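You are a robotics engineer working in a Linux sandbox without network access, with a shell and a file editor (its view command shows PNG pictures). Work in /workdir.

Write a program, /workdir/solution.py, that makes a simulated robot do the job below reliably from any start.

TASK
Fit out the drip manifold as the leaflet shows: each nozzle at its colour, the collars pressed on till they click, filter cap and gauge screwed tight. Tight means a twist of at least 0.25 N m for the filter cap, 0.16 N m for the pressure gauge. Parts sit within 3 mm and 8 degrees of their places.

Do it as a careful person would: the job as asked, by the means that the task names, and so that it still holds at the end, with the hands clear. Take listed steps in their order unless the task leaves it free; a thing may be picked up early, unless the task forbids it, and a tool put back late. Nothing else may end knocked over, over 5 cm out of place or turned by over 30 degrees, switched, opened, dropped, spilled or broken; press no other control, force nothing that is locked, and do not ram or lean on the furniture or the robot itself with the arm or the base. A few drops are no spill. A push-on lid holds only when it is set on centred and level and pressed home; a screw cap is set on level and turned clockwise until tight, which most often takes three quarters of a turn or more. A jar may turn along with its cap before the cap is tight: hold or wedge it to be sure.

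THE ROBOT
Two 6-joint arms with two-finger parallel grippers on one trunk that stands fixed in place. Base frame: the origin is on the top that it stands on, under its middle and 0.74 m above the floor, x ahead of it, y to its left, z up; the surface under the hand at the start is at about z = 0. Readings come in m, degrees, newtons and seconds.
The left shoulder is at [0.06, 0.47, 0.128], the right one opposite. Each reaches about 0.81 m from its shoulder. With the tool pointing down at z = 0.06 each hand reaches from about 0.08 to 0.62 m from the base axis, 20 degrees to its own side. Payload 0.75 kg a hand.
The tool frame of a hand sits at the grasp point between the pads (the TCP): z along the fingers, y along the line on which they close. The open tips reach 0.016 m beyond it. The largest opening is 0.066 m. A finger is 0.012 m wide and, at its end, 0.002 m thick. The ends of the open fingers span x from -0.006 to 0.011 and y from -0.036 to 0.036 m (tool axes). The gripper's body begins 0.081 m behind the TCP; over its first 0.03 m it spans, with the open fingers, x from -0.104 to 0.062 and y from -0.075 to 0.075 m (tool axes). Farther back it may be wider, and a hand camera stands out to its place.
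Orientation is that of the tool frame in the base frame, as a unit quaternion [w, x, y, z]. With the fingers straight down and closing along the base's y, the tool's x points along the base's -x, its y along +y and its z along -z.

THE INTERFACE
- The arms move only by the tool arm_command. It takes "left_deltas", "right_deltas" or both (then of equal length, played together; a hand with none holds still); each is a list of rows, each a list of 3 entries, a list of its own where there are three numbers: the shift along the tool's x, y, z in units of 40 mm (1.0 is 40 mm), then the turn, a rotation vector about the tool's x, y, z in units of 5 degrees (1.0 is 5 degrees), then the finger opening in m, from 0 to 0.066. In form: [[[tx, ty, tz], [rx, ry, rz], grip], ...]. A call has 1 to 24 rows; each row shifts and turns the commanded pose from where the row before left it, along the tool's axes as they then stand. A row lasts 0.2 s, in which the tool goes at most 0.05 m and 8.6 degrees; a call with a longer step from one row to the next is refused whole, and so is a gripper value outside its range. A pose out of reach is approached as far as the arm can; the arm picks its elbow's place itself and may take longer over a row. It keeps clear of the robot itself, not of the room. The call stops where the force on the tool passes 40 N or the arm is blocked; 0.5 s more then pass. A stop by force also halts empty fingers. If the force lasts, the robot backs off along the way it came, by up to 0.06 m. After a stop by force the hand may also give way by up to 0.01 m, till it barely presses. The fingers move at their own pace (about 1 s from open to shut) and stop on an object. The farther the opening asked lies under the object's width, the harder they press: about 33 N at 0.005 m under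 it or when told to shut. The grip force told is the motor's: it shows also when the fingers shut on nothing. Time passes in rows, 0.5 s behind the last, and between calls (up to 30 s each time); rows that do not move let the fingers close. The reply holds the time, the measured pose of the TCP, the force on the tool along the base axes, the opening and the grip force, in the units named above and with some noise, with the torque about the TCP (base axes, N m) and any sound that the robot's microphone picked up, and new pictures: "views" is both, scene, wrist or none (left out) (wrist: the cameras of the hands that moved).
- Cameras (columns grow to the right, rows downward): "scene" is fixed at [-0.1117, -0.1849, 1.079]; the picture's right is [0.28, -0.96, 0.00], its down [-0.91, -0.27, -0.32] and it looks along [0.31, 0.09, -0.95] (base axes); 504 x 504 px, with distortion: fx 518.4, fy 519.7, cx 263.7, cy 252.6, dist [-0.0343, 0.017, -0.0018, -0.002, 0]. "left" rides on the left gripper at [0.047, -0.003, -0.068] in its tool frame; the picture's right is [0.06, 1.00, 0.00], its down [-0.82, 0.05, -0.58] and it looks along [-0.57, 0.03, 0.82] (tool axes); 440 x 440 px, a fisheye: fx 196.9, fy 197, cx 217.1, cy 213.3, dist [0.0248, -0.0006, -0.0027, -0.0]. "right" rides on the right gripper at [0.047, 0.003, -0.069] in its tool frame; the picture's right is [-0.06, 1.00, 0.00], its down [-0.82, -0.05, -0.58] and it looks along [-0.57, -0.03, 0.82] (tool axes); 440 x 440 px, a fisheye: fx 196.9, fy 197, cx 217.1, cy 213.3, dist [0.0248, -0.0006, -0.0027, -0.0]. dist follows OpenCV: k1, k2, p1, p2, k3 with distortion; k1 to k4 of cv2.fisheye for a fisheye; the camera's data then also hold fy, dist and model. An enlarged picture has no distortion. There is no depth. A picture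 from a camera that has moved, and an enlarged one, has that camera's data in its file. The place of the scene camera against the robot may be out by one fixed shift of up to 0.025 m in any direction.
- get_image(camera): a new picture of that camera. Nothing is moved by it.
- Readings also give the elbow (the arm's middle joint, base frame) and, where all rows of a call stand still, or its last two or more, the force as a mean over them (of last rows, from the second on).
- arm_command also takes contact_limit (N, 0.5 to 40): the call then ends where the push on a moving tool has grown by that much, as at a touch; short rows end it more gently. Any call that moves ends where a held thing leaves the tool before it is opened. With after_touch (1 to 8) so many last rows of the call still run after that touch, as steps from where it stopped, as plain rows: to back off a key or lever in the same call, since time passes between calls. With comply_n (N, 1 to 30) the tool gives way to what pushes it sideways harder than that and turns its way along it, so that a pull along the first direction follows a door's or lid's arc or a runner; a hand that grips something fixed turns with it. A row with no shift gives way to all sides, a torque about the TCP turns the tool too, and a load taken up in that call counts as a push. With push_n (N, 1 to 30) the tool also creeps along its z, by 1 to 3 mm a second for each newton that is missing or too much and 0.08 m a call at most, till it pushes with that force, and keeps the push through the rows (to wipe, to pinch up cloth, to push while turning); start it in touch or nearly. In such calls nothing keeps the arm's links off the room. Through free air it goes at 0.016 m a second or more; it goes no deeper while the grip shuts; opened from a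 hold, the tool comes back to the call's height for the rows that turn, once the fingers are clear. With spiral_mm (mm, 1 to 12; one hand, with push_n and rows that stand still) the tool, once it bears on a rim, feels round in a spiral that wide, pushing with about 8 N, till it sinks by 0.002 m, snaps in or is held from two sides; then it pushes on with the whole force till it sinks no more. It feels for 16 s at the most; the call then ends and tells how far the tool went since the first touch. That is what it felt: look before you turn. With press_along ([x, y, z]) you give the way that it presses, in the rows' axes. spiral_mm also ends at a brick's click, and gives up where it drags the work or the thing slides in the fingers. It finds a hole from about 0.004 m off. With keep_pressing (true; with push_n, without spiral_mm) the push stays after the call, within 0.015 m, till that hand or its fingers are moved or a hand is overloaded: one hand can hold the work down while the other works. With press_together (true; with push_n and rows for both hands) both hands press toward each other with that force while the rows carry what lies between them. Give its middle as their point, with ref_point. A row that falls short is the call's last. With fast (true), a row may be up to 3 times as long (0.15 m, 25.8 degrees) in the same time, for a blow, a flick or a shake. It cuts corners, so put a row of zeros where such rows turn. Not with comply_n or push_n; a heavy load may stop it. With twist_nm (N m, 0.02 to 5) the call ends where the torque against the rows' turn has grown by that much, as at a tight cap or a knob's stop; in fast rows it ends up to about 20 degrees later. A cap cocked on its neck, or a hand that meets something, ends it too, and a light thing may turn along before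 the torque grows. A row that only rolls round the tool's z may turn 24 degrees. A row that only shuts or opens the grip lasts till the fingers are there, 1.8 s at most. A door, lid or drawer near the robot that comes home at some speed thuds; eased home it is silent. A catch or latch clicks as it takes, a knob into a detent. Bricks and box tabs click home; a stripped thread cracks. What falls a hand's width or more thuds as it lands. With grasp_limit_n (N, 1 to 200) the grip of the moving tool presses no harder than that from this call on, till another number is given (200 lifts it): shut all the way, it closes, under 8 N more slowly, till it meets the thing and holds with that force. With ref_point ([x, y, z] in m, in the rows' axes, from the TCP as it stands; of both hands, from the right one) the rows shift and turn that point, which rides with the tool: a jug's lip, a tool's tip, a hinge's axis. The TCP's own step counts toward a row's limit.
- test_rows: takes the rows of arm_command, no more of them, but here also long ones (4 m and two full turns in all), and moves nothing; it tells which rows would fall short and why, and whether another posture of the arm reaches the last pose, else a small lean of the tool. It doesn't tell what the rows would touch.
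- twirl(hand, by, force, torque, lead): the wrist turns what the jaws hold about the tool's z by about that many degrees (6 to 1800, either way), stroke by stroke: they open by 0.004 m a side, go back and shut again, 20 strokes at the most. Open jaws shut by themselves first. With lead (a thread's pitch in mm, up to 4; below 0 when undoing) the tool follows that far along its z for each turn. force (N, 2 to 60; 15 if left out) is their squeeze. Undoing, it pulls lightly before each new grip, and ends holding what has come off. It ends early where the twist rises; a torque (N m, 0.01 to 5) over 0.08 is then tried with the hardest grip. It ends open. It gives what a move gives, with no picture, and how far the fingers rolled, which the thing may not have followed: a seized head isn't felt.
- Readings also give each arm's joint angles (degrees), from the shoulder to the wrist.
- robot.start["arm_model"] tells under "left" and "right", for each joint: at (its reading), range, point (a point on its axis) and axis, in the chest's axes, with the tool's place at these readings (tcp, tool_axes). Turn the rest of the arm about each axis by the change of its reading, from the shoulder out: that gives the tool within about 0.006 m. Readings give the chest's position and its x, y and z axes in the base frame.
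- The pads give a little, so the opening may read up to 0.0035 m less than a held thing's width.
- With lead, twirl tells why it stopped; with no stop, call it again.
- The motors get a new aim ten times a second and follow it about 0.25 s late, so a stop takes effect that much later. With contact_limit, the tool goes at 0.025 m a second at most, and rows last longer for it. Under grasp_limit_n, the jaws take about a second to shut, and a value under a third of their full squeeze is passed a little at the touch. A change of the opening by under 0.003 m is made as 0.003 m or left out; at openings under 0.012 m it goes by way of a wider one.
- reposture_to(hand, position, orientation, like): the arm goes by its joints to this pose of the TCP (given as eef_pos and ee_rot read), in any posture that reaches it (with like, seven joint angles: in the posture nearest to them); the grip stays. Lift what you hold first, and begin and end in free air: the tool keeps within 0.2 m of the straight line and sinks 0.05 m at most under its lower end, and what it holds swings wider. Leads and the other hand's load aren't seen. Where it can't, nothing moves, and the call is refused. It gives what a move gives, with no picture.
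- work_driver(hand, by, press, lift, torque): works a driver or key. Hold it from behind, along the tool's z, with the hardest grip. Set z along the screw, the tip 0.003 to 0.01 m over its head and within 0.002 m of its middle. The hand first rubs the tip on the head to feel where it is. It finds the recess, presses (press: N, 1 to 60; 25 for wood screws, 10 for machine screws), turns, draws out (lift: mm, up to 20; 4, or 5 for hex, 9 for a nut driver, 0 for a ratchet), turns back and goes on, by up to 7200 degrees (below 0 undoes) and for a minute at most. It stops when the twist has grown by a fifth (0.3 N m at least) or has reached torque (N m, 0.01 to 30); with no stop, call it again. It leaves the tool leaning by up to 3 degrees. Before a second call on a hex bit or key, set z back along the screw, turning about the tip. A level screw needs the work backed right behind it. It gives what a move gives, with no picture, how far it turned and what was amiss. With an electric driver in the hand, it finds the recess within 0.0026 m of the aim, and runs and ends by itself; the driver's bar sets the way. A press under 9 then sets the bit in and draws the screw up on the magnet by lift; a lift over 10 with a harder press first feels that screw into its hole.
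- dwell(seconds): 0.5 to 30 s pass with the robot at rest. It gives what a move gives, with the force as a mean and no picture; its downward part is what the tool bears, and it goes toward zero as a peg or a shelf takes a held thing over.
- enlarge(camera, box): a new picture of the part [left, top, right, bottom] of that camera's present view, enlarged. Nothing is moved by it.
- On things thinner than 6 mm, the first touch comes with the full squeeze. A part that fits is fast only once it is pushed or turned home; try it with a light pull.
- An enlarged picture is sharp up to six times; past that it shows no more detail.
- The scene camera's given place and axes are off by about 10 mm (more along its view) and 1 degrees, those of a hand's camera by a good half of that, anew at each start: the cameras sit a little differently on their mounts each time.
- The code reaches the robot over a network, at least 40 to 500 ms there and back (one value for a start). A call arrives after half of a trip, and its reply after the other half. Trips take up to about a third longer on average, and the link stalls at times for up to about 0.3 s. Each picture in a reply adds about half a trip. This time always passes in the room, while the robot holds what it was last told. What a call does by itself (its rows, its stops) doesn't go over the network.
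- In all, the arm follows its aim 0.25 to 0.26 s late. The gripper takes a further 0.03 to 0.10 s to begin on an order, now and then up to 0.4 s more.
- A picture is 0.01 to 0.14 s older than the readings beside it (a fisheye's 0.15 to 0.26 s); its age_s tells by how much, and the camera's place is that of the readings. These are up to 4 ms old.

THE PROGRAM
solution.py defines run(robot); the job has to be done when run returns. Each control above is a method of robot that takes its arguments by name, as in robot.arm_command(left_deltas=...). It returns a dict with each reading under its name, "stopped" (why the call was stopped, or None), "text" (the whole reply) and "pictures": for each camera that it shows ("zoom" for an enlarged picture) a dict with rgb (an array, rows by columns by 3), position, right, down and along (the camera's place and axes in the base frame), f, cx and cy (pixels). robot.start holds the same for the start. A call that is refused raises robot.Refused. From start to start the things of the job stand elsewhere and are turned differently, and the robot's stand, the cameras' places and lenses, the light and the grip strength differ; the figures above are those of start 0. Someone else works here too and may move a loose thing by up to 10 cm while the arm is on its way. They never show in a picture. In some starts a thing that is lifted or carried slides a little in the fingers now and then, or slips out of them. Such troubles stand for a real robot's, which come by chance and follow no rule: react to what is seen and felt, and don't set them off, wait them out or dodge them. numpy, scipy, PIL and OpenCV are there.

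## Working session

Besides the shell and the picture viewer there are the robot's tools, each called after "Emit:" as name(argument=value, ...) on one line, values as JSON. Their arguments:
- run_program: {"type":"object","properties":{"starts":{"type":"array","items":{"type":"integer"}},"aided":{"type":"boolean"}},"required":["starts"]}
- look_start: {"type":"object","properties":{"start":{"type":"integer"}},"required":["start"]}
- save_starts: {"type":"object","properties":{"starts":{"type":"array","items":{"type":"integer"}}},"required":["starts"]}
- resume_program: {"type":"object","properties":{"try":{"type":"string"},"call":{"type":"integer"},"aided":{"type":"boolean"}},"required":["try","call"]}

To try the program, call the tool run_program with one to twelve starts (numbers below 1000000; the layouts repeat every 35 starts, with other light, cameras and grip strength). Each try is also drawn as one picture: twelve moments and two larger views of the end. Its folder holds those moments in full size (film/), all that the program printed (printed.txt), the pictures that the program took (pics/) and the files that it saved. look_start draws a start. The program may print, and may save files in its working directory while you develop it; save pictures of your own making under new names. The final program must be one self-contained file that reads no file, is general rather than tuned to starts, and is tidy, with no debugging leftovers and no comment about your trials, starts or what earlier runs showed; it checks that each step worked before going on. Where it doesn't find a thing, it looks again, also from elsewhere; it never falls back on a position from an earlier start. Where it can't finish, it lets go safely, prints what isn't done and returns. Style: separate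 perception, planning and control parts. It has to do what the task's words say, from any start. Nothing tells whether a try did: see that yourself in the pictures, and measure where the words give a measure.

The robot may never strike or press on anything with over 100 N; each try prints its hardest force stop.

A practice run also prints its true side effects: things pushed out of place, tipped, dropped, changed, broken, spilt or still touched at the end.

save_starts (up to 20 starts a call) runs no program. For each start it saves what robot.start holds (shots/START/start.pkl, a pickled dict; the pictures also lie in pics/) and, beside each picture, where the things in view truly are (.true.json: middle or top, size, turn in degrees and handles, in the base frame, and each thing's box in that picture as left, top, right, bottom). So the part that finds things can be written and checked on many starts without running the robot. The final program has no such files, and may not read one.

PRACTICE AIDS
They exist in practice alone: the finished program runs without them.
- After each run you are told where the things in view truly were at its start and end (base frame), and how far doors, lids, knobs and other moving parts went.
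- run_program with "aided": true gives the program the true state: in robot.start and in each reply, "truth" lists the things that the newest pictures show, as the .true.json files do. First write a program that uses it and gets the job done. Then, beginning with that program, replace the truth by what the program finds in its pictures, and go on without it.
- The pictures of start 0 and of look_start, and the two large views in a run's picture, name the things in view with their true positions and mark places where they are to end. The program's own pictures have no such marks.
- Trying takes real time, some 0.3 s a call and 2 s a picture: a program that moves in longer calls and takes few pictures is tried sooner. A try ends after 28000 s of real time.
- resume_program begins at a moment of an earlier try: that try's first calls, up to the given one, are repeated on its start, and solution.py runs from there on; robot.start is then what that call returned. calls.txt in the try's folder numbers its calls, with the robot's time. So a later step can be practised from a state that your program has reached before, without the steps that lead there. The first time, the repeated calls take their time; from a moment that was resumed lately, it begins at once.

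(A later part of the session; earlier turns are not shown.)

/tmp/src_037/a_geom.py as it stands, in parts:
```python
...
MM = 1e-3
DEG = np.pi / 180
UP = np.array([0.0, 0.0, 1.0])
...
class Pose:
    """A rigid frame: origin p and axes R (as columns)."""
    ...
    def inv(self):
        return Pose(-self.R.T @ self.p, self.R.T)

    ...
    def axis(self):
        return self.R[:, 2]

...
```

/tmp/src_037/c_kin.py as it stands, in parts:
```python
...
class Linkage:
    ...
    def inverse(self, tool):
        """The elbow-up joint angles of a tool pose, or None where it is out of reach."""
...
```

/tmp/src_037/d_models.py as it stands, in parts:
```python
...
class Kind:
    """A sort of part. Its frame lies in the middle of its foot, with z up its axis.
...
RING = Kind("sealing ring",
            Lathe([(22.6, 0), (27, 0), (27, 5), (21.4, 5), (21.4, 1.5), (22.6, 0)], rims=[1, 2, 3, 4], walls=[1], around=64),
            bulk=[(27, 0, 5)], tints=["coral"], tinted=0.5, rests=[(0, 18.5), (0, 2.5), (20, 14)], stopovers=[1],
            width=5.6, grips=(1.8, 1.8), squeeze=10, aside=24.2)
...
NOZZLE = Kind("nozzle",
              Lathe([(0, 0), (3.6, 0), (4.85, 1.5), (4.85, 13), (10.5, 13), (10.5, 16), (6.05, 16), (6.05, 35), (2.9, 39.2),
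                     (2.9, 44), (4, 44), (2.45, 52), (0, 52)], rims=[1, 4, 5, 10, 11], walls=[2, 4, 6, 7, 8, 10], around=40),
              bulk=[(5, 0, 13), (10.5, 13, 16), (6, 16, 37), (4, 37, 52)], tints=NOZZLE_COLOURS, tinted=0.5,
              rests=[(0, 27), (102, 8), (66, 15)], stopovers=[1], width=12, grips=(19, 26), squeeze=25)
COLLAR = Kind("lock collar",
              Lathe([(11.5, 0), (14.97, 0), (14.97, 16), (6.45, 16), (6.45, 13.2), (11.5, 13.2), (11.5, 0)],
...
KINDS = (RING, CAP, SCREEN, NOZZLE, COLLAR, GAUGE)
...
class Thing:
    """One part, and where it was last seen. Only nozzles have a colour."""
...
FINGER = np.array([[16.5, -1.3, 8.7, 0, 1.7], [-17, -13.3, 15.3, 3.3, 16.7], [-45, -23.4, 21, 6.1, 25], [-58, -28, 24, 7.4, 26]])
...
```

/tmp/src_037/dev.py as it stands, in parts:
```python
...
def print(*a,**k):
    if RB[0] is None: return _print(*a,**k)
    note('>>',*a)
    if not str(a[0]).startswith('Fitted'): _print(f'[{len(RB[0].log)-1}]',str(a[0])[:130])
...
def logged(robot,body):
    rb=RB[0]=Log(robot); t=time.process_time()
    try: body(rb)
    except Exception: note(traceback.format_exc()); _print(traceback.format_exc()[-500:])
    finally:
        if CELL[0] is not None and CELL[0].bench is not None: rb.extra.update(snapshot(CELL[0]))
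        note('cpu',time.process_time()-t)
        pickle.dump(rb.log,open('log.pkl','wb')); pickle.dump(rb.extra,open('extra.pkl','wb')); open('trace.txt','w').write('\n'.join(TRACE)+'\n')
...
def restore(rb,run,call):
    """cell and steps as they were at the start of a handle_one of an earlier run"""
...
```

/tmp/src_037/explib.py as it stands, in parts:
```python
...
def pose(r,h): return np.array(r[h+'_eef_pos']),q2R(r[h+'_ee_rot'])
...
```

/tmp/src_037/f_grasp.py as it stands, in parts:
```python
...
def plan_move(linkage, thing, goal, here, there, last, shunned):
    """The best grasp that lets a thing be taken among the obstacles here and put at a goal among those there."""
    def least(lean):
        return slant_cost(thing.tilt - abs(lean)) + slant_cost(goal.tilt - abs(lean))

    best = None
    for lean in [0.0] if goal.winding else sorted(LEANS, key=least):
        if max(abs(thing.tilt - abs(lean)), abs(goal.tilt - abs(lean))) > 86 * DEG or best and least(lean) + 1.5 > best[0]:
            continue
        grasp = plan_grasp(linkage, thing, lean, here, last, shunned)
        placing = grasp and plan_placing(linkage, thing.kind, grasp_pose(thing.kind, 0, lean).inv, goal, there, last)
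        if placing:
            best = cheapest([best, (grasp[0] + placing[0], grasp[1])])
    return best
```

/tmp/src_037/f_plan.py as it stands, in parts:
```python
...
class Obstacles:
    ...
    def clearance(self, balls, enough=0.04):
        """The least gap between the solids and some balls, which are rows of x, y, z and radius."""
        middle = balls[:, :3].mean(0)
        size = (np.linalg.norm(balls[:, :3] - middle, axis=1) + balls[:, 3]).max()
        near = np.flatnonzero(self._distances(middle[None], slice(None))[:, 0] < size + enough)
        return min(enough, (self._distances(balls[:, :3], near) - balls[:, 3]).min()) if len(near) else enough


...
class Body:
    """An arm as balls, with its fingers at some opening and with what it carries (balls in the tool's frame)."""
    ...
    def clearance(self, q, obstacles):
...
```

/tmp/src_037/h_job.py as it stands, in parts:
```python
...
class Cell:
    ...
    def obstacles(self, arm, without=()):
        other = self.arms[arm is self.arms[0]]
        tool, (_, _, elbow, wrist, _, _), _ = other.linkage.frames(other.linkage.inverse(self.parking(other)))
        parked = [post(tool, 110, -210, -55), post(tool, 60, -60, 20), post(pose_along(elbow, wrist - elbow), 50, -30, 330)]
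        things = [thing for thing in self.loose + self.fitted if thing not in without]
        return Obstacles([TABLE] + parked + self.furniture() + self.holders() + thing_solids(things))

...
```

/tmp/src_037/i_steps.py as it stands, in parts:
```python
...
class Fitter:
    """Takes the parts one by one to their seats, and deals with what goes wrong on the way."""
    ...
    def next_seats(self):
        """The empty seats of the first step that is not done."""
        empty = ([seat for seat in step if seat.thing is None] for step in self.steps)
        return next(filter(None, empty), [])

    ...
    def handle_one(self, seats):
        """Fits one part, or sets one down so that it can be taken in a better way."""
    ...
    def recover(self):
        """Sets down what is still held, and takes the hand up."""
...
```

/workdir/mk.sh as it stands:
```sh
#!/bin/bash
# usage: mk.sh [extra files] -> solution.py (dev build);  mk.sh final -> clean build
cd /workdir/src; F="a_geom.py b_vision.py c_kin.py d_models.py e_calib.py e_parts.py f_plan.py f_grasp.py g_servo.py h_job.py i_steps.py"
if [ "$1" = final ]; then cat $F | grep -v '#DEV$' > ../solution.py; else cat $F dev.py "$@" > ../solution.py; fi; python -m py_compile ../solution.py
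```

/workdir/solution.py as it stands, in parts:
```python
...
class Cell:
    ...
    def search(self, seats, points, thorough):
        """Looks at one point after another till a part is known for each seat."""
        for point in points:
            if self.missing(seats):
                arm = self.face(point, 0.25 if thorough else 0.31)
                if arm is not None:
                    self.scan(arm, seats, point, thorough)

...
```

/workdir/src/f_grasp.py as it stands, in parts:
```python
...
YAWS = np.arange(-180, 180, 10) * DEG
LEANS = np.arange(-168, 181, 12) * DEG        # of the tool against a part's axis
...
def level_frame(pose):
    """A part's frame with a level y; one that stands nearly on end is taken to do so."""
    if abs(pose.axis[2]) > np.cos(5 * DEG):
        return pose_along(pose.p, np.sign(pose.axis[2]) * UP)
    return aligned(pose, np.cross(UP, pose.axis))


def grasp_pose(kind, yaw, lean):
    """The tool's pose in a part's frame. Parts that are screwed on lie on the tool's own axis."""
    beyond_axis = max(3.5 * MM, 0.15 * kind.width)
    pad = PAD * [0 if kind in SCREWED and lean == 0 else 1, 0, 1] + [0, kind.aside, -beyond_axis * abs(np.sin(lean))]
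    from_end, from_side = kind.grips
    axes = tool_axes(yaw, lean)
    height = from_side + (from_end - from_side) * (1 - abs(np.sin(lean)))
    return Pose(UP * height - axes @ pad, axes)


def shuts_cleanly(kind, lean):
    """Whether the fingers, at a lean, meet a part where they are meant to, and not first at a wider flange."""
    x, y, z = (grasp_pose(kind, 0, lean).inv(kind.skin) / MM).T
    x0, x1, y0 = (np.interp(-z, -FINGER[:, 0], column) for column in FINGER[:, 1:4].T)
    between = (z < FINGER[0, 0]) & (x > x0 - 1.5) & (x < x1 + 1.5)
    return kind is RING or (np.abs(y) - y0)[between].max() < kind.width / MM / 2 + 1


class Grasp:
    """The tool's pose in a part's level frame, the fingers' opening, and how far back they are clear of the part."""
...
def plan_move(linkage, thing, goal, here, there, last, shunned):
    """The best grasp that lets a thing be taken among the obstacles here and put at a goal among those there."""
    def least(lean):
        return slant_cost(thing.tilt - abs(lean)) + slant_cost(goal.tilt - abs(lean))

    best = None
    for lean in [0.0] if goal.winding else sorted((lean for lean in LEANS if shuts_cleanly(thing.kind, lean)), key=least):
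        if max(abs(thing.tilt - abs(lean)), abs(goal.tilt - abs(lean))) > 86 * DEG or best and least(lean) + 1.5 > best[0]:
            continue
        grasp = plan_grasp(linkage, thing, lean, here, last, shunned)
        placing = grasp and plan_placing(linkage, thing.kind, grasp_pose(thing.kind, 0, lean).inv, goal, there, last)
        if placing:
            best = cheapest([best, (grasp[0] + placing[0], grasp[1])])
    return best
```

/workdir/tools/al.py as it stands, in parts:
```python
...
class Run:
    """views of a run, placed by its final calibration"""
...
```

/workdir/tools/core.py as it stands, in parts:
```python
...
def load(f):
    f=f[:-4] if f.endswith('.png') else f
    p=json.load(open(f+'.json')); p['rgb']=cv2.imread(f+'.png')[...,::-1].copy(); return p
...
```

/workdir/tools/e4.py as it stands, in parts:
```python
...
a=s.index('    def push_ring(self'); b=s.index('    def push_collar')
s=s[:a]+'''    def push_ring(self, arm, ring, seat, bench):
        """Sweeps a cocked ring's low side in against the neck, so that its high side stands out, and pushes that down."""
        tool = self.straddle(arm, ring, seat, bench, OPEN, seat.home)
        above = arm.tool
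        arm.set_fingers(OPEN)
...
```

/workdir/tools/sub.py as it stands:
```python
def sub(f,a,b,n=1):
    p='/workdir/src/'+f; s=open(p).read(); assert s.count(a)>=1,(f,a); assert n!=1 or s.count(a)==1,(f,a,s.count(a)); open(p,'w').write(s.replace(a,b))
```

```bash
cd /workdir/tools && cat ../src/c_kin.py | sed -n 1,80p; sed -n 1,110p ../src/f_plan.py
```

```text
# ----------------------------------------------------------------------------
# The robot's build
# ----------------------------------------------------------------------------

OPEN = 0.066
TIP = 0.0164                    # the fingertips, beyond the TCP
PAD = np.array([0.0032, 0.0, TIP])      # midway between the fingertips
UPPER_ARM = np.array([0.0596, 0.0, 0.3])
FOREARM, HAND = 0.3, 0.2
FLANGE = np.array([[0.0, 0, 1], [0, 1, 0], [-1, 0, 0]])
JOINT_LOW = np.array([-170, -100, 6, -150, 14, -170]) * DEG
JOINT_HIGH = np.array([170, 66, 170, 150, 120, 170]) * DEG


def about(axis, angle):
    c, s = np.cos(angle), np.sin(angle)
    return np.array({"x": [[1, 0, 0], [0, c, -s], [0, s, c]],
                     "y": [[c, 0, s], [0, 1, 0], [-s, 0, c]],
                     "z": [[c, -s, 0], [s, c, 0], [0, 0, 1]]}[axis], float)


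def tool_axes(yaw, lean=0.0, roll=0.0):
    """Fingers down and closing along y, then turned by yaw; with a lean they point away from the camera's side."""
    return about("z", yaw) @ np.diag([-1.0, 1, -1]) @ about("y", -lean) @ about("x", roll)


class Linkage:
    """The kinematics of one arm, in its six moving joints."""

    def __init__(self, side, start):
        self.sign = 1 if side == "right" else -1
        self.shoulder = np.array(start["chest position"]).round(3) + start["arm_model"][side]["point"][1]

    def frames(self, q):
        """The tool's pose, and a point on each joint's axis with that axis."""
        waist = about("z", self.sign * q[0])
        upper = waist @ about("y", q[1])
        elbow = self.shoulder + upper @ UPPER_ARM
        fore = upper @ about("y", q[2] - np.pi / 2)
        wrist = elbow + FOREARM * fore[:, 0]
        rolled = fore @ about("x", self.sign * q[3])
        hand = rolled @ about("y", q[4]) @ about("x", self.sign * q[5])
        points = np.array([self.shoulder, self.shoulder, elbow, wrist, wrist, wrist])
        axes = np.array([self.sign * UP, waist[:, 1], waist[:, 1], self.sign * fore[:, 0], rolled[:, 1],
                         self.sign * hand[:, 0]])
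        return Pose(wrist + HAND * hand[:, 0], hand @ FLANGE), points, axes

    def forward(self, q):
        return self.frames(q)[0]

    def jacobian(self, q):
        tool, points, axes = self.frames(q)
        return np.vstack([np.cross(axes, tool.p - points).T, axes.T])

    def inverse(self, tool):
        """The elbow-up joint angles of a tool pose, or None where it is out of reach."""
        x, y, z = tool.p - HAND * tool.axis - self.shoulder
        reach, upper = np.linalg.norm([x, y, z]), np.linalg.norm(UPPER_ARM)
        inner = (upper ** 2 + FOREARM ** 2 - reach ** 2) / (2 * upper * FOREARM)
        if abs(inner) > 0.995:
            return None
        kink = np.arctan2(UPPER_ARM[0], UPPER_ARM[2])
        lift = np.arctan2(np.hypot(x, y), z) - np.arccos((upper ** 2 + reach ** 2 - FOREARM ** 2) / (2 * upper * reach))
        waist, shoulder, elbow = np.arctan2(y, x), lift - kink, np.pi - np.arccos(inner) + kink
        rest = (about("z", waist) @ about("y", shoulder + elbow - np.pi / 2)).T @ tool.R @ FLANGE.T
        return np.array([self.sign * waist, shoulder, elbow, self.sign * np.arctan2(rest[1, 0], -rest[2, 0]),
                         np.arccos(np.clip(rest[0, 0], -1, 1)), self.sign * np.arctan2(rest[0, 1], rest[0, 2])])

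    def weight(self, q):
        """The torque, in N m, that the arm's own weight puts on each joint."""
        tool, points, axes = self.frames(q)
        masses = [(1, 0.8, 0.35 * points[1] + 0.65 * points[2]), (2, 0.35, 0.6 * points[2] + 0.4 * points[3]),
                  (3, 0.45, 0.15 * points[2] + 0.85 * points[3]), (5, 0.9, tool([-0.005, 0, -0.115]))]
        torque = np.zeros(6)
        for last, mass, centre in masses:
            arm = centre - points[:last + 1]
            torque[:last + 1] += 9.81 * mass * (arm[:, 0] * axes[:last + 1, 1] - arm[:, 1] * axes[:last + 1, 0])
        return torque



# ----------------------------------------------------------------------------
# Planning: keeping clear of things
# ----------------------------------------------------------------------------

class Solid:
    """A box about the origin of a pose, grown by a radius in its x and y."""

    def __init__(self, pose, half, radius=0.0):
        self.pose, self.half, self.radius = pose, np.array(half, float), radius


def box(frame, x, y, z):
    """A box from its spans, in mm, in a frame."""
    spans = np.array([x, y, z], float) * MM
    return Solid(frame @ Pose(spans.mean(1)), np.ptp(spans, axis=1) / 2)


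def post(frame, radius, low, high):
    """A cylinder, in mm, about the z of a frame."""
    return Solid(frame @ at(z=(low + high) / 2), [0, 0, (high - low) / 2 * MM], radius * MM)


class Obstacles:
    def __init__(self, solids):
        backs = [solid.pose.inv for solid in solids]
        self.turns, self.shifts = np.array([b.R.T for b in backs]), np.array([b.p for b in backs])[:, None]
        self.halves = np.array([solid.half for solid in solids])[:, None]
        self.radii = np.array([solid.radius for solid in solids])[:, None]

    def _distances(self, points, which):
        over = np.abs(points @ self.turns[which] + self.shifts[which]) - self.halves[which]

        def joined(a, b):
            return np.hypot(np.maximum(a, 0), np.maximum(b, 0)) + np.minimum(np.maximum(a, b), 0)
        return joined(joined(over[..., 0], over[..., 1]) - self.radii[which], over[..., 2])

    def clearance(self, balls, enough=0.04):
        """The least gap between the solids and some balls, which are rows of x, y, z and radius."""
        middle = balls[:, :3].mean(0)
        size = (np.linalg.norm(balls[:, :3] - middle, axis=1) + balls[:, 3]).max()
        near = np.flatnonzero(self._distances(middle[None], slice(None))[:, 0] < size + enough)
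        return min(enough, (self._distances(balls[:, :3], near) - balls[:, 3]).min()) if len(near) else enough


def balls_along(a, b, radius):
    count = int(np.ceil(np.linalg.norm(np.subtract(b, a)) / (0.8 * radius))) + 1
    return np.c_[np.linspace(a, b, count), np.full(count, radius)]


# Behind the fingers: the rail, the wrist, the hand's camera and the housing opposite to it.
HAND_BALLS = np.vstack([balls_along((x, -68, -93), (x, 68, -93), 20) for x in (-13, 13)]
                       + [balls_along((0, 0, -115), (0, 0, -200), 44), balls_along((52, 0, -74), (28, 0, -84), 17)]
                       + [balls_along((x, -9, z), (x, 9, z), 24) for x, z in ((-60, -112), (-86, -102), (-84, -128))]) * MM
NO_LOAD = np.zeros((0, 4))
CRUISE = 0.085                  # no loose part is as tall as this


class Body:
    """An arm as balls, with its fingers at some opening and with what it carries (balls in the tool's frame)."""

    def __init__(self, linkage, gap, load=NO_LOAD):
        self.linkage = linkage
        skin = np.vstack([finger_points(gap, side) for side in (-1, 1)])
        carriages = [balls_along((-12 * MM, y, -0.067), (12 * MM, y, -0.067), 17 * MM)
                     for y in np.array([-1, 1]) * (gap / 2 + 14 * MM)]
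        self.hand = np.vstack([np.c_[skin, np.zeros(len(skin))], HAND_BALLS, load] + carriages)
        self.own_shoulder = Obstacles([post(Pose(linkage.shoulder), 90, -40, 70)])

    def clearance(self, q, obstacles):
        tool, (shoulder, _, elbow, wrist, _, _), _ = self.linkage.frames(q)
        corner = shoulder + about("z", self.linkage.sign * q[0]) @ about("y", q[1]) @ (UPPER_ARM * UP)
        links = np.vstack([balls_along(0.55 * shoulder + 0.45 * corner, corner, 0.055), balls_along(corner, elbow, 0.055),
                           balls_along(elbow, wrist, 0.042)])
        hand = np.c_[tool(self.hand[:, :3]), self.hand[:, 3]]
        return min(obstacles.clearance(hand), obstacles.clearance(links), self.own_shoulder.clearance(hand))


def within_limits(q, spare=2 * DEG):
    return q is not None and bool(np.all((q > JOINT_LOW + spare) & (q < JOINT_HIGH - spare)))


def joint_line(linkage, a, b, step):
    """Joint angles from just after a to b, so close that no part of the hand goes much more than a step."""
    move = linkage.forward(a).step_to(linkage.forward(b))
    length = max(np.linalg.norm(move[:3]), 0.5 * np.abs(b - a)[:2].max(), 0.2 * np.abs(b - a)[2:5].max(), 0.12 * abs(b - a)[5])
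    return list(np.linspace(a, b, int(np.ceil(length / step)) + 1)[1:])


def plan_route(body, start, goal, obstacles, margin=0.02):
    """Corner points, in joint angles, of a clear way from start to goal; None where none is found."""
    linkage = body.linkage
    ends = [(linkage.forward(q).p, body.clearance(q, obstacles)) for q in (start, goal)]

    def clear(a, b):
        for q in joint_line(linkage, a, b, 0.015):
            place = linkage.forward(q).p
            needed = min([margin] + [gap - 1.5 * MM + 0.15 * np.linalg.norm(place - end) for end, gap in ends])
            if body.clearance(q, obstacles) < needed:
                return False
        return True

    def moved(q, rise, outward=0.0, aside=0.0):
        tool = linkage.forward(q)
        away = unit((tool.p - linkage.shoulder) * [1, 1, 0])
        other = linkage.inverse(tool.shifted(rise * UP + outward * away + aside * np.cross(UP, away)))
        return other if within_limits(other) and np.abs(other - q).max() < 1.2 else None

    def plain_corners():
```

```bash
cd /workdir/tools && cat > r6.py <<'E'
exec(open('al.py').read())
R=Run('038_start18'); c=R.cell; a=c.arms[1]
X=pickle.load(open('../runs/038_start18/extra.pkl','rb'))['states'][388]; Q=lambda p:p and Pose(*p)
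c.loose,c.fitted=([Thing(KINDS[k],Q(p),col) for k,p,col in X[n]] for n in('loose','fitted'))
th=next(t for t in c.loose if t.kind is NOZZLE); fr=level_frame(th.pose); body=Body(a.linkage,.026); O=c.obstacles(a,[th])
print(th.pose.axis, a.linkage.shoulder)
for lean in (72,84,96,108,120,-84,-96):
  for yaw in YAWS:
    tool=fr@grasp_pose(NOZZLE,yaw,lean*DEG)
    if abs(tool.R[2,1])>.05 or tool.axis[2]>-.3: continue
    for name,t in (('at',tool),('back',tool@Pose(-.035*UP))):
        q=a.linkage.inverse(t)
        hand=np.c_[t(body.hand[:,:3]),body.hand[:,3]]
        print(lean,round(yaw/DEG),name,q is not None and ((q/DEG).round(),round(body.clearance(q,O)/MM,1),round(body.own_shoulder.clearance(hand)/MM,1)))
print(R.log[0][2]['arm_model']['right']['range'])
E
python r6.py; grep -n "def room_solids" -A22 ../src/f_plan.py
```

```text
[-0.98  0.08 -0.2 ] [ 0.06 -0.47  0.13]
72 0 at (array([ 67., -23., 165., -48.,  38., -70.]), np.float64(-17.9), np.float64(-17.9))
72 0 back (array([ 75., -33., 163., -38.,  52., -76.]), np.float64(-50.4), np.float64(-32.1))
84 0 at (array([  51.,  -24.,  160.,  -25.,   36., -105.]), np.float64(-41.3), np.float64(-6.2))
84 0 back (array([  55.,  -33.,  158.,  -20.,   48., -108.]), np.float64(-58.1), np.float64(-10.6))
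96 0 at (array([  39.,  -19.,  155.,   -5.,   41., -133.]), np.float64(-23.9), np.float64(1.2))
96 0 back (array([  39.,  -27.,  151.,   -5.,   52., -133.]), np.float64(-46.6), np.float64(-0.0))
108 0 at (array([  30.,  -12.,  148.,    5.,   50., -149.]), np.float64(3.7), np.float64(13.1))
108 0 back (array([  29.,  -18.,  144.,    4.,   59., -149.]), np.float64(-9.8), np.float64(15.4))
120 0 at (array([  24.,   -4.,  142.,   10.,   59., -158.]), np.float64(3.2), np.float64(30.6))
120 0 back (array([  23.,   -8.,  137.,    9.,   68., -157.]), np.float64(28.9), np.float64(38.4))
-84 -180 at (array([ 49., -24., 160., -24.,  36.,  72.]), np.float64(-42.3), np.float64(4.2))
-84 -180 back (array([ 53., -33., 157., -20.,  48.,  69.]), np.float64(-59.7), np.float64(-5.2))
-96 -180 at (array([ 37., -19., 154.,  -5.,  41.,  46.]), np.float64(-19.5), np.float64(23.9))
-96 -180 back (array([ 38., -26., 150.,  -5.,  52.,  45.]), np.float64(-41.7), np.float64(20.9))
[[-175.0, 175.0], [-104.0, 70.0], [0.0, 0.0], [2.0, 178.0], [-175.0, 175.0], [-105.0, 126.0], [-175.0, 175.0]]
165:def room_solids(bench):
166-    """The camera's pole, the arms' feet, and the wall with its rack beside the bench."""
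167-    solids = [post(Pose(), 55, 0, 110), box(Pose(), (-300, 30), (-35, 35), (0, 900))]
168-    for y in (-470, 470):
169-        solids += [post(at(60, y), 108, 0, 14), post(at(60, y), 78, 0, 90)]
170-    if bench is not None:
171-        solids += [box(bench, (-900, 900), (-700, -540), (0, 900)), box(bench, (-900, -325), (-700, -459), (146, 384))]
172-    return solids
173-
174-
175-def manifold_solids(bench):
176-    stud, housing = bench @ at(y=STUD_Y), bench @ at(y=HOUSING_Y)
177-    return ([box(bench, (-54, 54), (-165, 305), (0, 17)), box(bench, (-17, 17), (-146, 315), (16, 52)),
178-             post(stud, 11.5, 40, 66), post(stud, 5, 60, STUD_TOP), post(housing, 27, 16, SHOULDER),
179-             post(housing, 21, 70, NECK_TOP)]
180-            + [post(bench @ at(y=y), radius, 40, top) for y in OUTLET_Y for radius, top in ((14.5, 64.7), (11.1, OUTLET_TOP))])
181-
182-
183-def leaflet_solids(leaflet, bench):
184-    """The leaflet with its prop; till it has been seen, all the room where it may stand."""
185-    frame, half = (leaflet, 214) if leaflet is not None else (bench @ at(170, 90), 290)
186-    return [box(frame @ LEAFLET_LEAN, (-3, 90), (-half, half), (0, 300)), box(frame, (40, 230), (-half, half), (0, 90))]
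187-
```

```bash
cd /workdir/tools && python - <<'E'
from sub import sub
sub('f_grasp.py','''def shuts_cleanly(kind, lean):
    """Whether the fingers, at a lean, meet a part where they are meant to, and not first at a wider flange."""
    x, y, z = (grasp_pose(kind, 0, lean).inv(kind.skin) / MM).T
    x0, x1, y0 = (np.interp(-z, -FINGER[:, 0], column) for column in FINGER[:, 1:4].T)
    between = (z < FINGER[0, 0]) & (x > x0 - 1.5) & (x < x1 + 1.5)
    return kind is RING or (np.abs(y) - y0)[between].max() < kind.width / MM / 2 + 1


''','')
sub('f_grasp.py','''sorted((lean for lean in LEANS if shuts_cleanly(thing.kind, lean)), key=least)''','''sorted(LEANS, key=least)''')
sub('f_grasp.py','''    from_end, from_side = kind.grips
''','''    from_end, from_side = STEM_GRIPS if kind is NOZZLE and abs(lean) > 100 * DEG else kind.grips
''')
sub('d_models.py','''COLLAR = Kind("lock collar",''','''STEM_GRIPS = (10 * MM, 4.5 * MM)            # fingers that come from a nozzle's foot have to stay short of its flange
COLLAR = Kind("lock collar",''')
E
cd .. && ./mk.sh && cd tools && python - <<'E'
exec(open('al.py').read())
def bite(kind,lean,margin):
    x,y,z=(grasp_pose(kind,0,lean).inv(kind.skin)/MM).T
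    x0,x1,y0=(np.interp(-z,-FINGER[:,0],c) for c in FINGER[:,1:4].T)
    b=(z<FINGER[0,0]+margin)&(x>x0-margin)&(x<x1+margin)
    return (np.abs(y)-y0)[b].max()*2-kind.width/MM if b.any() else -99
print((LEANS/DEG).round())
for m in (0,1,1.5,2,2.5,3):
    print(m,np.array([bite(NOZZLE,l,m) for l in LEANS]).round().astype(int))
E
python r5.py "[(.214,-.365)]" "[None]"; timeout 500 python r5.py "[(.2,-.37),(.13,-.36),(.084,-.336),(.2,-.45)]" "range(-180,180,45)"
```

```text
[-168. -156. -144. -132. -120. -108.  -96.  -84.  -72.  -60.  -48.  -36.  -24.  -12.    0.   12.   24.   36.   48.   60.   72.   84.   96.  108.  120.  132.  144.  156.  168.  180.]
0 [-3 -3 -3 -3 -3 -3 -1 -1  0  0  0  0  0  0 -1  0  0  0  0  0  0 -1 -1 -3 -3 -3 -3 -3 -3 -3]
1 [-3 -3  4  1 -3 -3 -1 -1  0  0  0  0  0  0  0  0  0  0  0  0  0 -1 -1 -3 -3 -3 -3 -3 -3 -3]
1.5 [-3 -3  4  5 -3 -3 -1 -1  0  0  0  0  0  0  0  0  0  0  0  0  0 -1 -1 -3 -3 -3  0 -3 -3 -3]
2 [-1  4  5  5  1  5 -1 -1  0  0  0  0  0  0  0  0  0  5  3  0  0 -1 -1 -3 -3  1  5  4 -3 -3]
2.5 [-1  5  7  5  5  5  3 -1  0  0  0  6  5  0  0  0  5  6  6  0  0 -1  3  4  5  5  5  5 -3 -3]
3 [ 5  7  8  8  5  8  4 -1  0  3  3  6  6  5  6  5  6  7  6  3  5 -1  4  5  5  5  8  7  5  5]
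0.214 -0.365 0.186 toward -146 None:108c2>48c11
0.2 -0.37 0.172 toward -144 -180:120c2>48c10 -135:120c2>48c10 -90:120c2>48c10 -45:60c8 0:60c8 45:72c8 90:60c8 135:120c3>48c10
0.13 -0.36 0.13 toward -122 -180:132c3>84c12 -135:132c3>84c12 -90:132c3>84c12 -45:144c5>84c12 0:60c8 45:60c8 90:60c8 135:FAILt33
0.084 -0.336 0.136 toward -100 -180:144c5>48c8 -135:132c3>84c14 -90:120c2>84c14 -45:132c3>84c14 0:FAILt27 45:60c8 90:60c8 135:60c8
0.2 -0.45 0.141 toward -172 -180:120c2>84c13 -135:120c2>84c13 -90:144c5>84c13 -45:60c8 0:60c8 45:60c8 90:48c9 135:120c3>84c13
```

```bash
cd /workdir && sed -i 's/STEM_GRIPS = (10 \* MM, 4.5 \* MM) /STEM_GRIPS = (8 * MM, 3.5 * MM)  /' src/d_models.py && grep -n STEM_GRIPS src/d_models.py && cat src/x_t.py && cat > src/x_t.py <<'E'
def body(rb):
    c,steps=restore(rb,'038_start18',388); F=Fitter(c,steps)
    for _ in range(4):
        if F.next_seats()[0].kind is COLLAR: break
        try: F.handle_one(F.next_seats())
        except Setback as e: print('Trying again',e); F.recover()
def run(robot): logged(robot,body)
E
./mk.sh x_t.py
```

```text
114:STEM_GRIPS = (8 * MM, 3.5 * MM)             # fingers that come from a nozzle's foot have to stay short of its flange


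def _t(rb):
    cell,steps=restore(rb,'032_start9',506)
    F=Fitter(cell,steps)
    th=max(cell.loose,key=lambda t:t.middle[1])
    for rest in (COLLAR.rests[2],COLLAR.rests[1]):
        for spot in cell.free_spots(np.array([.42,-.3,0])):
            goal=table_goal(COLLAR,spot,rest,YAWS if rest[0]>2 else [h for h in YAWS[::3] if F.plan(Thing(COLLAR,COLLAR.resting(spot+rest[1]*UP,rest[0],h)),table_goal(COLLAR,spot,COLLAR.rests[1]),th)] or YAWS); way=F.plan(th,goal)
            if way: break
        F.pick(way[2],th,way[1]); F.set_down(goal)
    note('flipped',th.middle/MM,th.tilt/DEG)
    F.lost_near=th.middle; cell.loose.remove(th)
    F.find_parts(F.next_seats())
    F.work(); cell.park(cell.active)
    print([s.name for s in F.next_seats()])
def run(robot): logged(robot,_t)
```

Emit:
resume_program(try="038_start18", call=388, aided=true)

```text
start 18: the program ran to its end; ended at 873 s after 54 calls; force stops 0; side effects: none; picture: runs/039_start18/film.png
truly, at the start (base frame, m): green nozzle middle [0.217, -0.362, 0.008], turned 39.0 degrees; red nozzle middle [0.312, -0.266, 0.026], turned 143.0 degrees; red nozzle middle [0.424, -0.252, 0.008], turned -93.0 degrees; yellow nozzle middle [0.244, -0.296, 0.026], turned -99.0 degrees; green nozzle middle [0.345, -0.355, 0.029], turned -90.0 degrees; yellow nozzle middle [0.402, -0.366, 0.026], turned 31.0 degrees; filter screen middle [0.449, 0.073, 0.031], turned 59.0 degrees; sealing ring middle [0.293, 0.384, 0.019], turned -84.0 degrees; lock collar middle [0.433, -0.03, 0.008], turned -50.0 degrees; lock collar middle [0.444, -0.12, 0.008], turned 24.0 degrees; lock collar middle [0.463, -0.205, 0.008], turned -78.0 degrees; lock collar middle [0.408, -0.311, 0.008], turned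 -104.0 degrees; lock collar middle [0.533, -0.324, 0.008], turned -14.0 degrees; lock collar middle [0.472, -0.283, 0.008], turned 39.0 degrees; filter cap middle [0.151, 0.323, 0.024], turned -133.0 degrees; pressure gauge middle [0.437, 0.154, 0.017], turned -16.0 degrees
truly, at the end (base frame, m): green nozzle middle [0.31, -0.159, 0.087], turned -33.0 degrees; red nozzle middle [0.31, -0.021, 0.087], turned 163.0 degrees; red nozzle middle [0.31, -0.067, 0.087], turned -98.0 degrees; yellow nozzle middle [0.31, -0.113, 0.087], turned -91.0 degrees; green nozzle middle [0.31, 0.025, 0.087], turned -50.0 degrees; yellow nozzle middle [0.31, -0.205, 0.087], turned 62.0 degrees; filter screen middle [0.31, 0.165, 0.085], turned 49.0 degrees; sealing ring middle [0.311, 0.164, 0.078], turned -119.0 degrees; lock collar middle [0.433, -0.03, 0.008], turned -50.0 degrees; lock collar middle [0.444, -0.12, 0.008], turned 24.0 degrees; lock collar middle [0.463, -0.205, 0.008], turned -78.0 degrees; lock collar middle [0.408, -0.311, 0.008], turned -104.0 degrees; lock collar middle [0.533, -0.324, 0.008], turned -14.0 degrees; lock collar middle [0.472, -0.283, 0.008], turned 39.0 degrees; filter cap middle [0.31, 0.165, 0.104], turned -141.0 degrees; pressure gauge middle [0.31, 0.088, 0.083], turned -85.0 degrees
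```

```bash
cd /workdir && cut -c1-230 runs/039_start18/trace.txt; echo; awk -F'[][]' '$2>=395 && $2<=445' runs/038_start40/trace.txt | cut -c1-200
```

```text
[1] == None right [ 214.54 -365.18    7.73] 101.27 lean 108.00
[4] recognise nozzle 0.82 181 0.77 [ 214.17 -365.78    7.94] 102.66
[9] pick miss [1.46 1.36 1.29] [ 27. -10. 145.   3.  50.  27.]
[11] gap 8.30 23.4
[14] held 0.74 161 [ 0.69  0.31  0.66  0.75  0.74 -2.35]
[24] sink 6.6(0.1,1) 2.2(0.8,2) -0.2(0.3,7)
[26] == green nozzle at outlet 5 right [ 168.72 -274.1     7.98] 101.60 lean 48.00
[29] recognise nozzle 0.80 152 0.75 [ 171.54 -273.61    9.1 ] 103.20
[32] pick miss [-0.83  0.5   0.  ] [108.   8. 153. -63.  62. 159.]
[34] gap 10.90 22.0
[38] held 0.79 89 [ 0.52 -0.09 -0.05 -0.33  0.44 -0.36]
[38] bench 0.67 119 [ 0.17 -0.45 -0.16]
[51] sink 15.5(1.0,0) 12.8(0.7,2) 11.3(0.8,2) 9.2(0.6,-0) 6.6(0.7,1) 1.6(0.7,1) 1.3(0.8,-0) 1.1(0.8,2) 1.1(0.8,3)
[54] on seat 0.81 152 [-0.16 -0.19  0.   -0.21  0.4  -0.  ]
[54] >> Fitted: green nozzle at outlet 5
[54] cpu 7.65

[397] sink 36.3(1.3,0) 31.5(1.1,1) 26.6(0.8,2) 19.3(1.2,0) 12.7(1.3,-2) 6.1(0.6,-1) 0.6(0.8,0)
[398] press 16 [-0.1  0.6 12.1] [307.22  21.13  65.91]
[400] !! snap None
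[400] press 26 [ 1.4  5.7 22.1] [307.07  21.86  64.69]
[404] on seat 0.86 114 [-0.28  0.19  0.22 -0.8  -0.13 -0.  ]
[404] >> Fitted: lock collar at outlet 1
[404] == lock collar at outlet 2 right [ 393.32 -164.28    8.14] 0.29 lean 0.00
[406] recognise lock collar 0.85 140 0.93 [ 393.39 -163.01    7.73] 0.14
[410] pick miss [ 0.03 -0.47  0.67] [42. 28. 90.  0. 62. 82.]
[412] gap 28.90 22.5
[414] !! None stopped in row 4 (right hand): the held thing left the tool; the commanded pose is now the measured one
[414] >> Trying again: stopped in row 4 (right hand): the held thing left the tool; the commanded pose is now the measured one
[420] recognise lock collar 0.80 133 0.95 [ 386.64 -163.64    7.97] 0.22
[420] == lock collar at outlet 2 right [ 386.64 -163.64    7.97] 0.22 lean 0.00
[422] recognise lock collar 0.85 142 0.83 [ 386.33 -162.99    7.77] 0.25
[427] pick miss [-0.14 -0.46  0.44] [43. 27. 92. -0. 61. 63.]
[429] gap 28.90 22.8
[432] held 0.90 111 [-1.06  0.18  0.01  0.04 -0.42  0.  ]
[432] bench 0.67 262 [0.15 0.03 0.16]
[442] sink 33.0(0.9,-1) 28.4(0.4,-2) 24.2(0.0,-1) 19.7(0.4,-2) 14.2(0.5,-1) 7.2(1.2,-2) 2.4(0.0,-1) -0.5(0.3,-1)
[443] !! snap None
[443] press 16 [-0.7 -1.3 13.2] [307.29 -24.32  64.73]
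```

```bash
cd /workdir && ./mk.sh final && cat src/a_geom.py && sed -n 110,164p src/f_plan.py && sed -n 186,200p src/f_plan.py && cat src/e_calib.py
```

```text
import copy
from collections import Counter
from itertools import product

import cv2
import numpy as np
from scipy.optimize import least_squares
from scipy.spatial.transform import Rotation

MM = 1e-3
DEG = np.pi / 180
UP = np.array([0.0, 0.0, 1.0])


# ----------------------------------------------------------------------------
# Geometry
# ----------------------------------------------------------------------------

def unit(v):
    v = np.asarray(v, float)
    return v / (np.linalg.norm(v, axis=-1, keepdims=True) + 1e-12)


def turn(vector):
    """Rotation matrix of a rotation vector."""
    return cv2.Rodrigues(np.asarray(vector, float))[0]


def turn_vector(matrix):
    return Rotation.from_matrix(matrix).as_rotvec()


def turn_between(a, b):
    """The shortest rotation that takes direction a to direction b."""
    axis = np.cross(unit(a), unit(b))
    if np.linalg.norm(axis) < 1e-9:
        axis = np.cross(a, [0.3, 0.5, 0.8])
    return turn(unit(axis) * angle_between(a, b))


def angle_between(a, b):
    return float(np.arccos(np.clip(unit(a) @ unit(b), -1, 1)))


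class Pose:
    """A rigid frame: origin p and axes R (as columns)."""

    def __init__(self, p=(0, 0, 0), R=np.eye(3)):
        self.p = np.array(p, float)
        self.R = np.array(R, float)

    def __matmul__(self, other):
        return Pose(self.p + self.R @ other.p, self.R @ other.R)

    def __call__(self, points):
        return np.asarray(points, float) @ self.R.T + self.p

    @property
    def inv(self):
        return Pose(-self.R.T @ self.p, self.R.T)

    @property
    def axis(self):
        return self.R[:, 2]

    def shifted(self, by):
        return Pose(self.p + by, self.R)

    def nudged(self, step):
        """Shifted by step[:3] and turned about its origin by step[3:], both in the outer axes."""
        return Pose(self.p + step[:3], turn(step[3:]) @ self.R)

    def step_to(self, other):
        return np.r_[other.p - self.p, turn_vector(other.R @ self.R.T)]


def pose_along(p, axis):
    return Pose(p, turn_between(UP, axis))


def aligned(pose, y):
    """The same origin and z, with y as near as can be to a direction: the spin of a round part means nothing."""
    x = unit(np.cross(y, pose.axis))
    return Pose(pose.p, np.c_[x, np.cross(pose.axis, x), pose.axis])


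def level_distance(a, b):
    return float(np.hypot(*np.subtract(a, b)[:2]))

    def plain_corners():
        yield []
        for rise in (0.04, 0.08, 0.13):
            yield [moved((start + goal) / 2, rise)]
            for outward in (0.0, -0.04, 0.05):
                first, last = moved(start, rise, outward), moved(goal, rise, outward)
                yield from ([first], [last], [first, last])

    for corners in plain_corners():
        route = [start] + corners + [goal]
        if all(q is not None for q in corners) and all(clear(a, b) for a, b in zip(route, route[1:])):
            return route

    # Ways are grown by chance from both ends till two of them meet.
    chance, trees = np.random.default_rng(0), ([[start]], [[goal]])
    for count in range(500):
        ways, others = trees[count % 2], trees[1 - count % 2]
        way = ways[chance.integers(len(ways))]
        shift = chance.uniform([-0.02, -0.12, -0.12], 0.12) * chance.uniform(0.2, 1)
        q = moved(way[-1] + chance.choice([0, 0.15, 0.4]) * (others[0][0] - way[-1]), *shift)
        if q is not None and clear(way[-1], q):
            ways.append(way + [q])
            other = min(others, key=lambda other: np.abs(other[-1] - q).sum())
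            if clear(q, other[-1]):
                return (ways[-1] + other[::-1])[::1 if count % 2 == 0 else -1]
    return None


def plan_high_route(body, start, goal, obstacles, margin):
    """A clear way that rises above any loose part, seen or not, before it goes across."""
    linkage, stops = body.linkage, [start]
    if level_distance(linkage.forward(start).p, linkage.forward(goal).p) > 0.04:
        for q in (start, goal):
            tool = linkage.forward(q)
            rise = CRUISE - (tool(body.hand[:, :3])[:, 2] - body.hand[:, 3]).min()
            lifted = linkage.inverse(tool.shifted(rise * UP))
            if rise > 0.005 and within_limits(lifted) and np.abs(lifted - q).max() < 1 and body.clearance(lifted, obstacles) > 0.008:
                stops.append(lifted)
    legs = [plan_route(body, a, b, obstacles, margin) for a, b in zip(stops, stops[1:] + [goal])]
    if any(leg is None for leg in legs):
        return plan_route(body, start, goal, obstacles, margin / 2) or plan_route(body, start, goal, obstacles, 0.004)
    return [start] + [q for leg in legs for q in leg[1:]]


def timed(linkage, route, pace):
    """One set of joint angles for each row along a route, easing in and out; pace is metres a row."""
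    dense = np.array([route[0]] + [q for a, b in zip(route, route[1:]) for q in joint_line(linkage, a, b, pace / 8)])
    rows = int(np.ceil(len(dense) / 8)) + 2
    speed = np.minimum(1, np.minimum(np.arange(1, rows + 1) / 2.5, np.arange(rows, 0, -1) / 3.5))
    return [dense[i] for i in np.round(np.cumsum(speed) / speed.sum() * (len(dense) - 1)).astype(int)]


TABLE = box(Pose(), (-900, 1500), (-1200, 1200), (-100, 0))


    return [box(frame @ LEAFLET_LEAN, (-3, 90), (-half, half), (0, 300)), box(frame, (40, 230), (-half, half), (0, 90))]


def thing_solids(things):
    return [post(thing.pose, *bulk) for thing in things for bulk in thing.kind.bulk]


def in_sight(eye, point, solids):
    """Whether the line from an eye to a point passes all the solids."""
    return Obstacles(solids).clearance(balls_along(0.85 * eye + 0.15 * point, point, 4 * MM)) > 0


# ----------------------------------------------------------------------------
# Perception: colours, the manifold, and where the hands truly are
# ----------------------------------------------------------------------------

# Middle and half width of the hue, in degrees, and the least saturation.
COLOURS = {"red": (-3, 10, 0.42), "yellow": (51, 11, 0.42), "green": (140, 25, 0.33), "blue": (212, 18, 0.45),
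           "orange": (26, 18, 0.46), "coral": (5, 12, 0.35)}


def has_colour(hsv, name):
    hue, width, saturation = COLOURS[name]
    return (np.abs((hsv[..., 0] - hue + 180) % 360 - 180) < width) & (hsv[..., 1] > saturation) & (hsv[..., 2] > 0.06)


def hide_fingers(view, mount):
    mask = np.zeros(view.hidden.shape, np.uint8)
    for side in (-1, 1):
        ahead = mount.inv(finger_points(view.gap, side))
        outline = np.clip(view.pixels(ahead[ahead[:, 2] > 0.005]), -3000, 3000).round().astype(np.int32)
        cv2.fillConvexPoly(mask, cv2.convexHull(outline), 1)
    if view.model == "fisheye":
        mask[int(0.85 * len(mask)):] = 1
    view.hidden = cv2.dilate(mask, disc(2 + view.focal[0] / 200)) > 0
    view.forget()


def disc(radius):
    return cv2.getStructuringElement(cv2.MORPH_ELLIPSE, (2 * int(round(radius)) + 1,) * 2)


def blobs(view, mask, height):
    """The patches of a mask as if they lay at a height: middle pixel, place and area in square mm."""
    _, _, stats, middles = cv2.connectedComponentsWithStats((mask & ~view.hidden).astype(np.uint8))
    sizes, middles = stats[1:, cv2.CC_STAT_AREA], middles[1:]
    places = view.at_height(middles, height)
    cell = np.cross(view.at_height(middles + [1, 0], height) - places, view.at_height(middles + [0, 1], height) - places)
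    return [blob for blob, size in zip(zip(middles, places, sizes * np.abs(cell[:, 2]) / MM ** 2), sizes) if size >= 5]


def label_pose(view):
    """The manifold's pose from the row of six coloured fields on its label, or None."""
    fields = [blob for name in NOZZLE_COLOURS for blob in blobs(view, has_colour(view.hsv, name), PLATE * MM)
              if 250 < blob[2] < 1300]
    places, rows = np.array([field[1] for field in fields]), []
    for first in places:
        for last in places:
            if first[1] > last[1] and 0.8 < np.linalg.norm(first - last) / (np.ptp(OUTLET_Y) * MM) < 1.25:
                gaps = np.linalg.norm(np.linspace(first, last, 6)[:, None] - places, axis=-1)
                rows.append((gaps.min(1).max(), list(gaps.argmin(1))))
    if not rows or min(rows)[0] > 9 * MM:
        return None
    row = min(rows)[1]
    along = places[row[0]] - places[row[-1]]
    level = about("z", np.arctan2(-along[0], along[1]))
    guess = Pose(places[row].mean(0) - level @ LABEL_FIELDS.mean(0), level)
    pixels = np.array([fields[i][0] for i in row])
    step = least_squares(lambda s: np.r_[(view.project(guess.nudged(s)(LABEL_FIELDS)) - pixels).ravel(),
                                         s[:3] / 0.03, s[3:] / (3 * DEG)], np.zeros(6)).x
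    return guess.nudged(step)


def label_colours(views, bench):
    """The colour that the label shows for each outlet."""
    patch = np.array([(x, y, 0) for x in np.linspace(-7, 7, 5) for y in np.linspace(-14, 14, 9)]) * MM
    votes = 0
    for view in views:
        pixels = view.project(bench(LABEL_FIELDS[:, None] + patch))
        hsv = cv2.remap(view.hsv, pixels.astype(np.float32), None, cv2.INTER_NEAREST)
        votes = votes + np.array([(has_colour(hsv, name) & view.shows(pixels)).sum(1) for name in NOZZLE_COLOURS])
    return [NOZZLE_COLOURS[i] for i in votes.argmax(0)]


def shifted_to_edges(view, shape, pose, reach, blockers=(), blur=1.5, sigma=None):
    """A pose swung about the camera so that the shape's outline lies best on the edges, with the score."""
    back = view.pose.inv
    outline = Outline(view, shape, back @ pose, [(other, back @ place) for other, place in blockers])
    if len(outline.points) < 12:
        return pose, 0.0
    shift, score = best_shift(view, outline, reach, blur, sigma)
    middle = np.median(outline.pixels, axis=0)
    return view.pose @ Pose(R=turn_between(view.rays(middle), view.rays(middle + shift))) @ back @ pose, score


def find_manifold(wide, close, expected):
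    """Fits the manifold to a fisheye picture and an enlarged one from the same place."""
    guesses = [label_pose(wide)]
    if expected is not None:
        guesses.append(shifted_to_edges(wide, MANIFOLD, expected, 25)[0])
    loose = spread(0.02, 5 * DEG)
    fits = [fit_shape([wide], MANIFOLD, guess, loose, (6, 4, 3, 2)) for guess in guesses if guess is not None]
    if not fits:
        return None
    fit = fit_shape([wide, close], MANIFOLD, max(fits, key=lambda f: f.support).pose, loose, (4, 3, 2, 1.5))
    return fit if fit.support > 0.55 and fit.count > 300 else None


def find_mount(views, told):
    """The camera's frame in the tool's, from the fingers in pictures with one and the same opening."""
    shape, sights = fingers_shape(views[0].gap), [view.placed(Pose()).unmasked() for view in views]
    loose = spread(8 * MM, 0.7 * DEG)
    starts = [shifted_to_edges(sight, shape, told.inv.shifted([0, 0, depth]), 0.15 * sight.focal[0])
              for sight in sights[:4] for depth in (-0.007, 0, 0.007)]
    fits = [fit_shape(sights, shape, start, loose, (5, 3, 2, 1.5), prior=told.inv)
            for start, _ in sorted(starts, key=lambda item: -item[1])[:4]]
    return max(fits, key=lambda fit: fit.support)


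def calibrate(arms, sightings, fingers, bench):
    """Finds the manifold's place and each arm's joint offsets, camera mount and foot; returns the place and the misfits.

    A sighting is (arm, read joints, the manifold's pose in the camera's frame); fingers holds each arm's Fit.
    """
    usual = np.r_[np.array([1, 1, 1, 4, 4, 4]) * DEG, [8 * MM] * 3, [0.7 * DEG] * 3, [6 * MM] * 3]

    def unpack(x):
        return (Pose([x[0], x[1], 0], about("z", x[2])),
                {arm: (part[:6], arm.told_mount.nudged(part[6:12]), part[12:])
                 for arm, part in zip(arms, x[3:].reshape(len(arms), -1))})

    def misses(x):
        place, builds = unpack(x)
        found = []
        for arm, joints, seen in sightings:
            offsets, mount, foot = builds[arm]
            step = arm.nominal.forward(joints + offsets).shifted(foot).step_to(place @ seen.inv @ mount.inv)
            found.append(step / np.repeat([0.5 * MM, 0.17 * DEG], 3))
        for arm, fit in fingers.items():
            root = np.linalg.cholesky(np.linalg.inv(fit.covariance + np.linalg.inv(spread(0.2 * MM, 0.15 * DEG))))
            found.append(root.T @ fit.pose.step_to(builds[arm][1].inv))
        return np.concatenate(found + [x[3:] / np.tile(usual, len(arms))])

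    start = np.r_[bench.p[:2], np.arctan2(bench.R[1, 0], bench.R[0, 0]), np.zeros(len(usual) * len(arms))]
    rough = least_squares(misses, start, loss="soft_l1", x_scale=0.01, max_nfev=25).x
    solution = least_squares(misses, rough, loss="cauchy", f_scale=2.5, x_scale=0.01, max_nfev=15)
    place, builds = unpack(solution.x)
    for arm in arms:
        arm.offsets, arm.mount, foot = builds[arm]
        arm.linkage.shoulder = arm.nominal.shoulder + foot
    return place, np.sqrt(np.mean(solution.fun[:6 * len(sightings)].reshape(-1, 6) ** 2, axis=1))
```

```bash
cd /workdir && python - <<'E'
import ast,re,collections
s=open('solution.py').read(); t=ast.parse(s)
L=s.split('\n'); print(len(L),'lines; max',max(map(len,L)),'>130:',sum(len(l)>130 for l in L),'>120:',sum(len(l)>120 for l in L))
use=collections.Counter()
for n in ast.walk(t):
    if isinstance(n,ast.Name) and isinstance(n.ctx,ast.Load): use[n.id]+=1
    if isinstance(n,ast.Attribute) and isinstance(n.ctx,ast.Load): use[n.attr]+=1
for n in ast.walk(t):
    if isinstance(n,(ast.FunctionDef,ast.ClassDef)) and not use[n.name] and not n.name.startswith('__'): print('unused def',n.name)
    if isinstance(n,ast.Attribute) and isinstance(n.ctx,ast.Store) and not use[n.attr]: print('unused attr',n.attr)
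    if isinstance(n,(ast.Import,ast.ImportFrom)):
        for a in n.names:
            if not use[a.asname or a.name]: print('unused import',a.name)
for n in t.body:
    if isinstance(n,ast.Assign):
        for x in ast.walk(n):
            if isinstance(x,ast.Name) and isinstance(x.ctx,ast.Store) and not use[x.id]: print('unused const',x.id)
for f in ast.walk(t):
    if isinstance(f,ast.FunctionDef):
        ld={x.id for x in ast.walk(f) if isinstance(x,ast.Name) and isinstance(x.ctx,ast.Load)}
        st={x.id for x in ast.walk(f) if isinstance(x,ast.Name) and isinstance(x.ctx,ast.Store)}|{a.arg for a in f.args.args}
        u=[v for v in st-ld if v not in('_','self')]
        if u: print('unused local',f.name,u)
print([l for l in L if re.search(r'note\(|trace|DEV|open\(|truth|pickle|\brun \d|start \d',l)])
for i,l in enumerate(L):
    if len(l)>130: print(i+1,len(l),l.strip()[:60])
E
```

```text
2290 lines; max 141 >130: 12 >120: 58
unused def run
unused local edges ['eye']
unused local hides ['eye']
[]
854 134 inner, outer = (cv2.GaussianBlur(mask * seen, (0, 0), s) / (
923 134 guesses = [resting_guess(kind.resting(eye + (point - eye) * 
1142 133 if rise > 0.005 and within_limits(lifted) and np.abs(lifted 
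1622 141 self._send([self._aim_for(self.joints, 0 * way, share * load
1634 132 stopped = self.link.call("arm_command", **{f"{self.side}_del
1763 133 look = plan_look(arm.linkage, arm.mount, arm.lens.rays(SIGHT
1807 135 tool = self.bench @ Pose(at(x, y if side > 0 else 90 - y, z)
1855 131 if (level_distance(point, centre) < 0.23 and (thorough or st
2025 137 seen = recognise(view, thing.kind, thing.colour, view.pose.p
2032 141 if level_distance(point, thing.middle) > 0.008 or np.linalg.
2045 136 view = arm.look_at([arm.tool(self.held(kind.middle)), place.
2264 134 if self.thing.kind in SCREWED and arm.tool(self.held.p)[2] <
```

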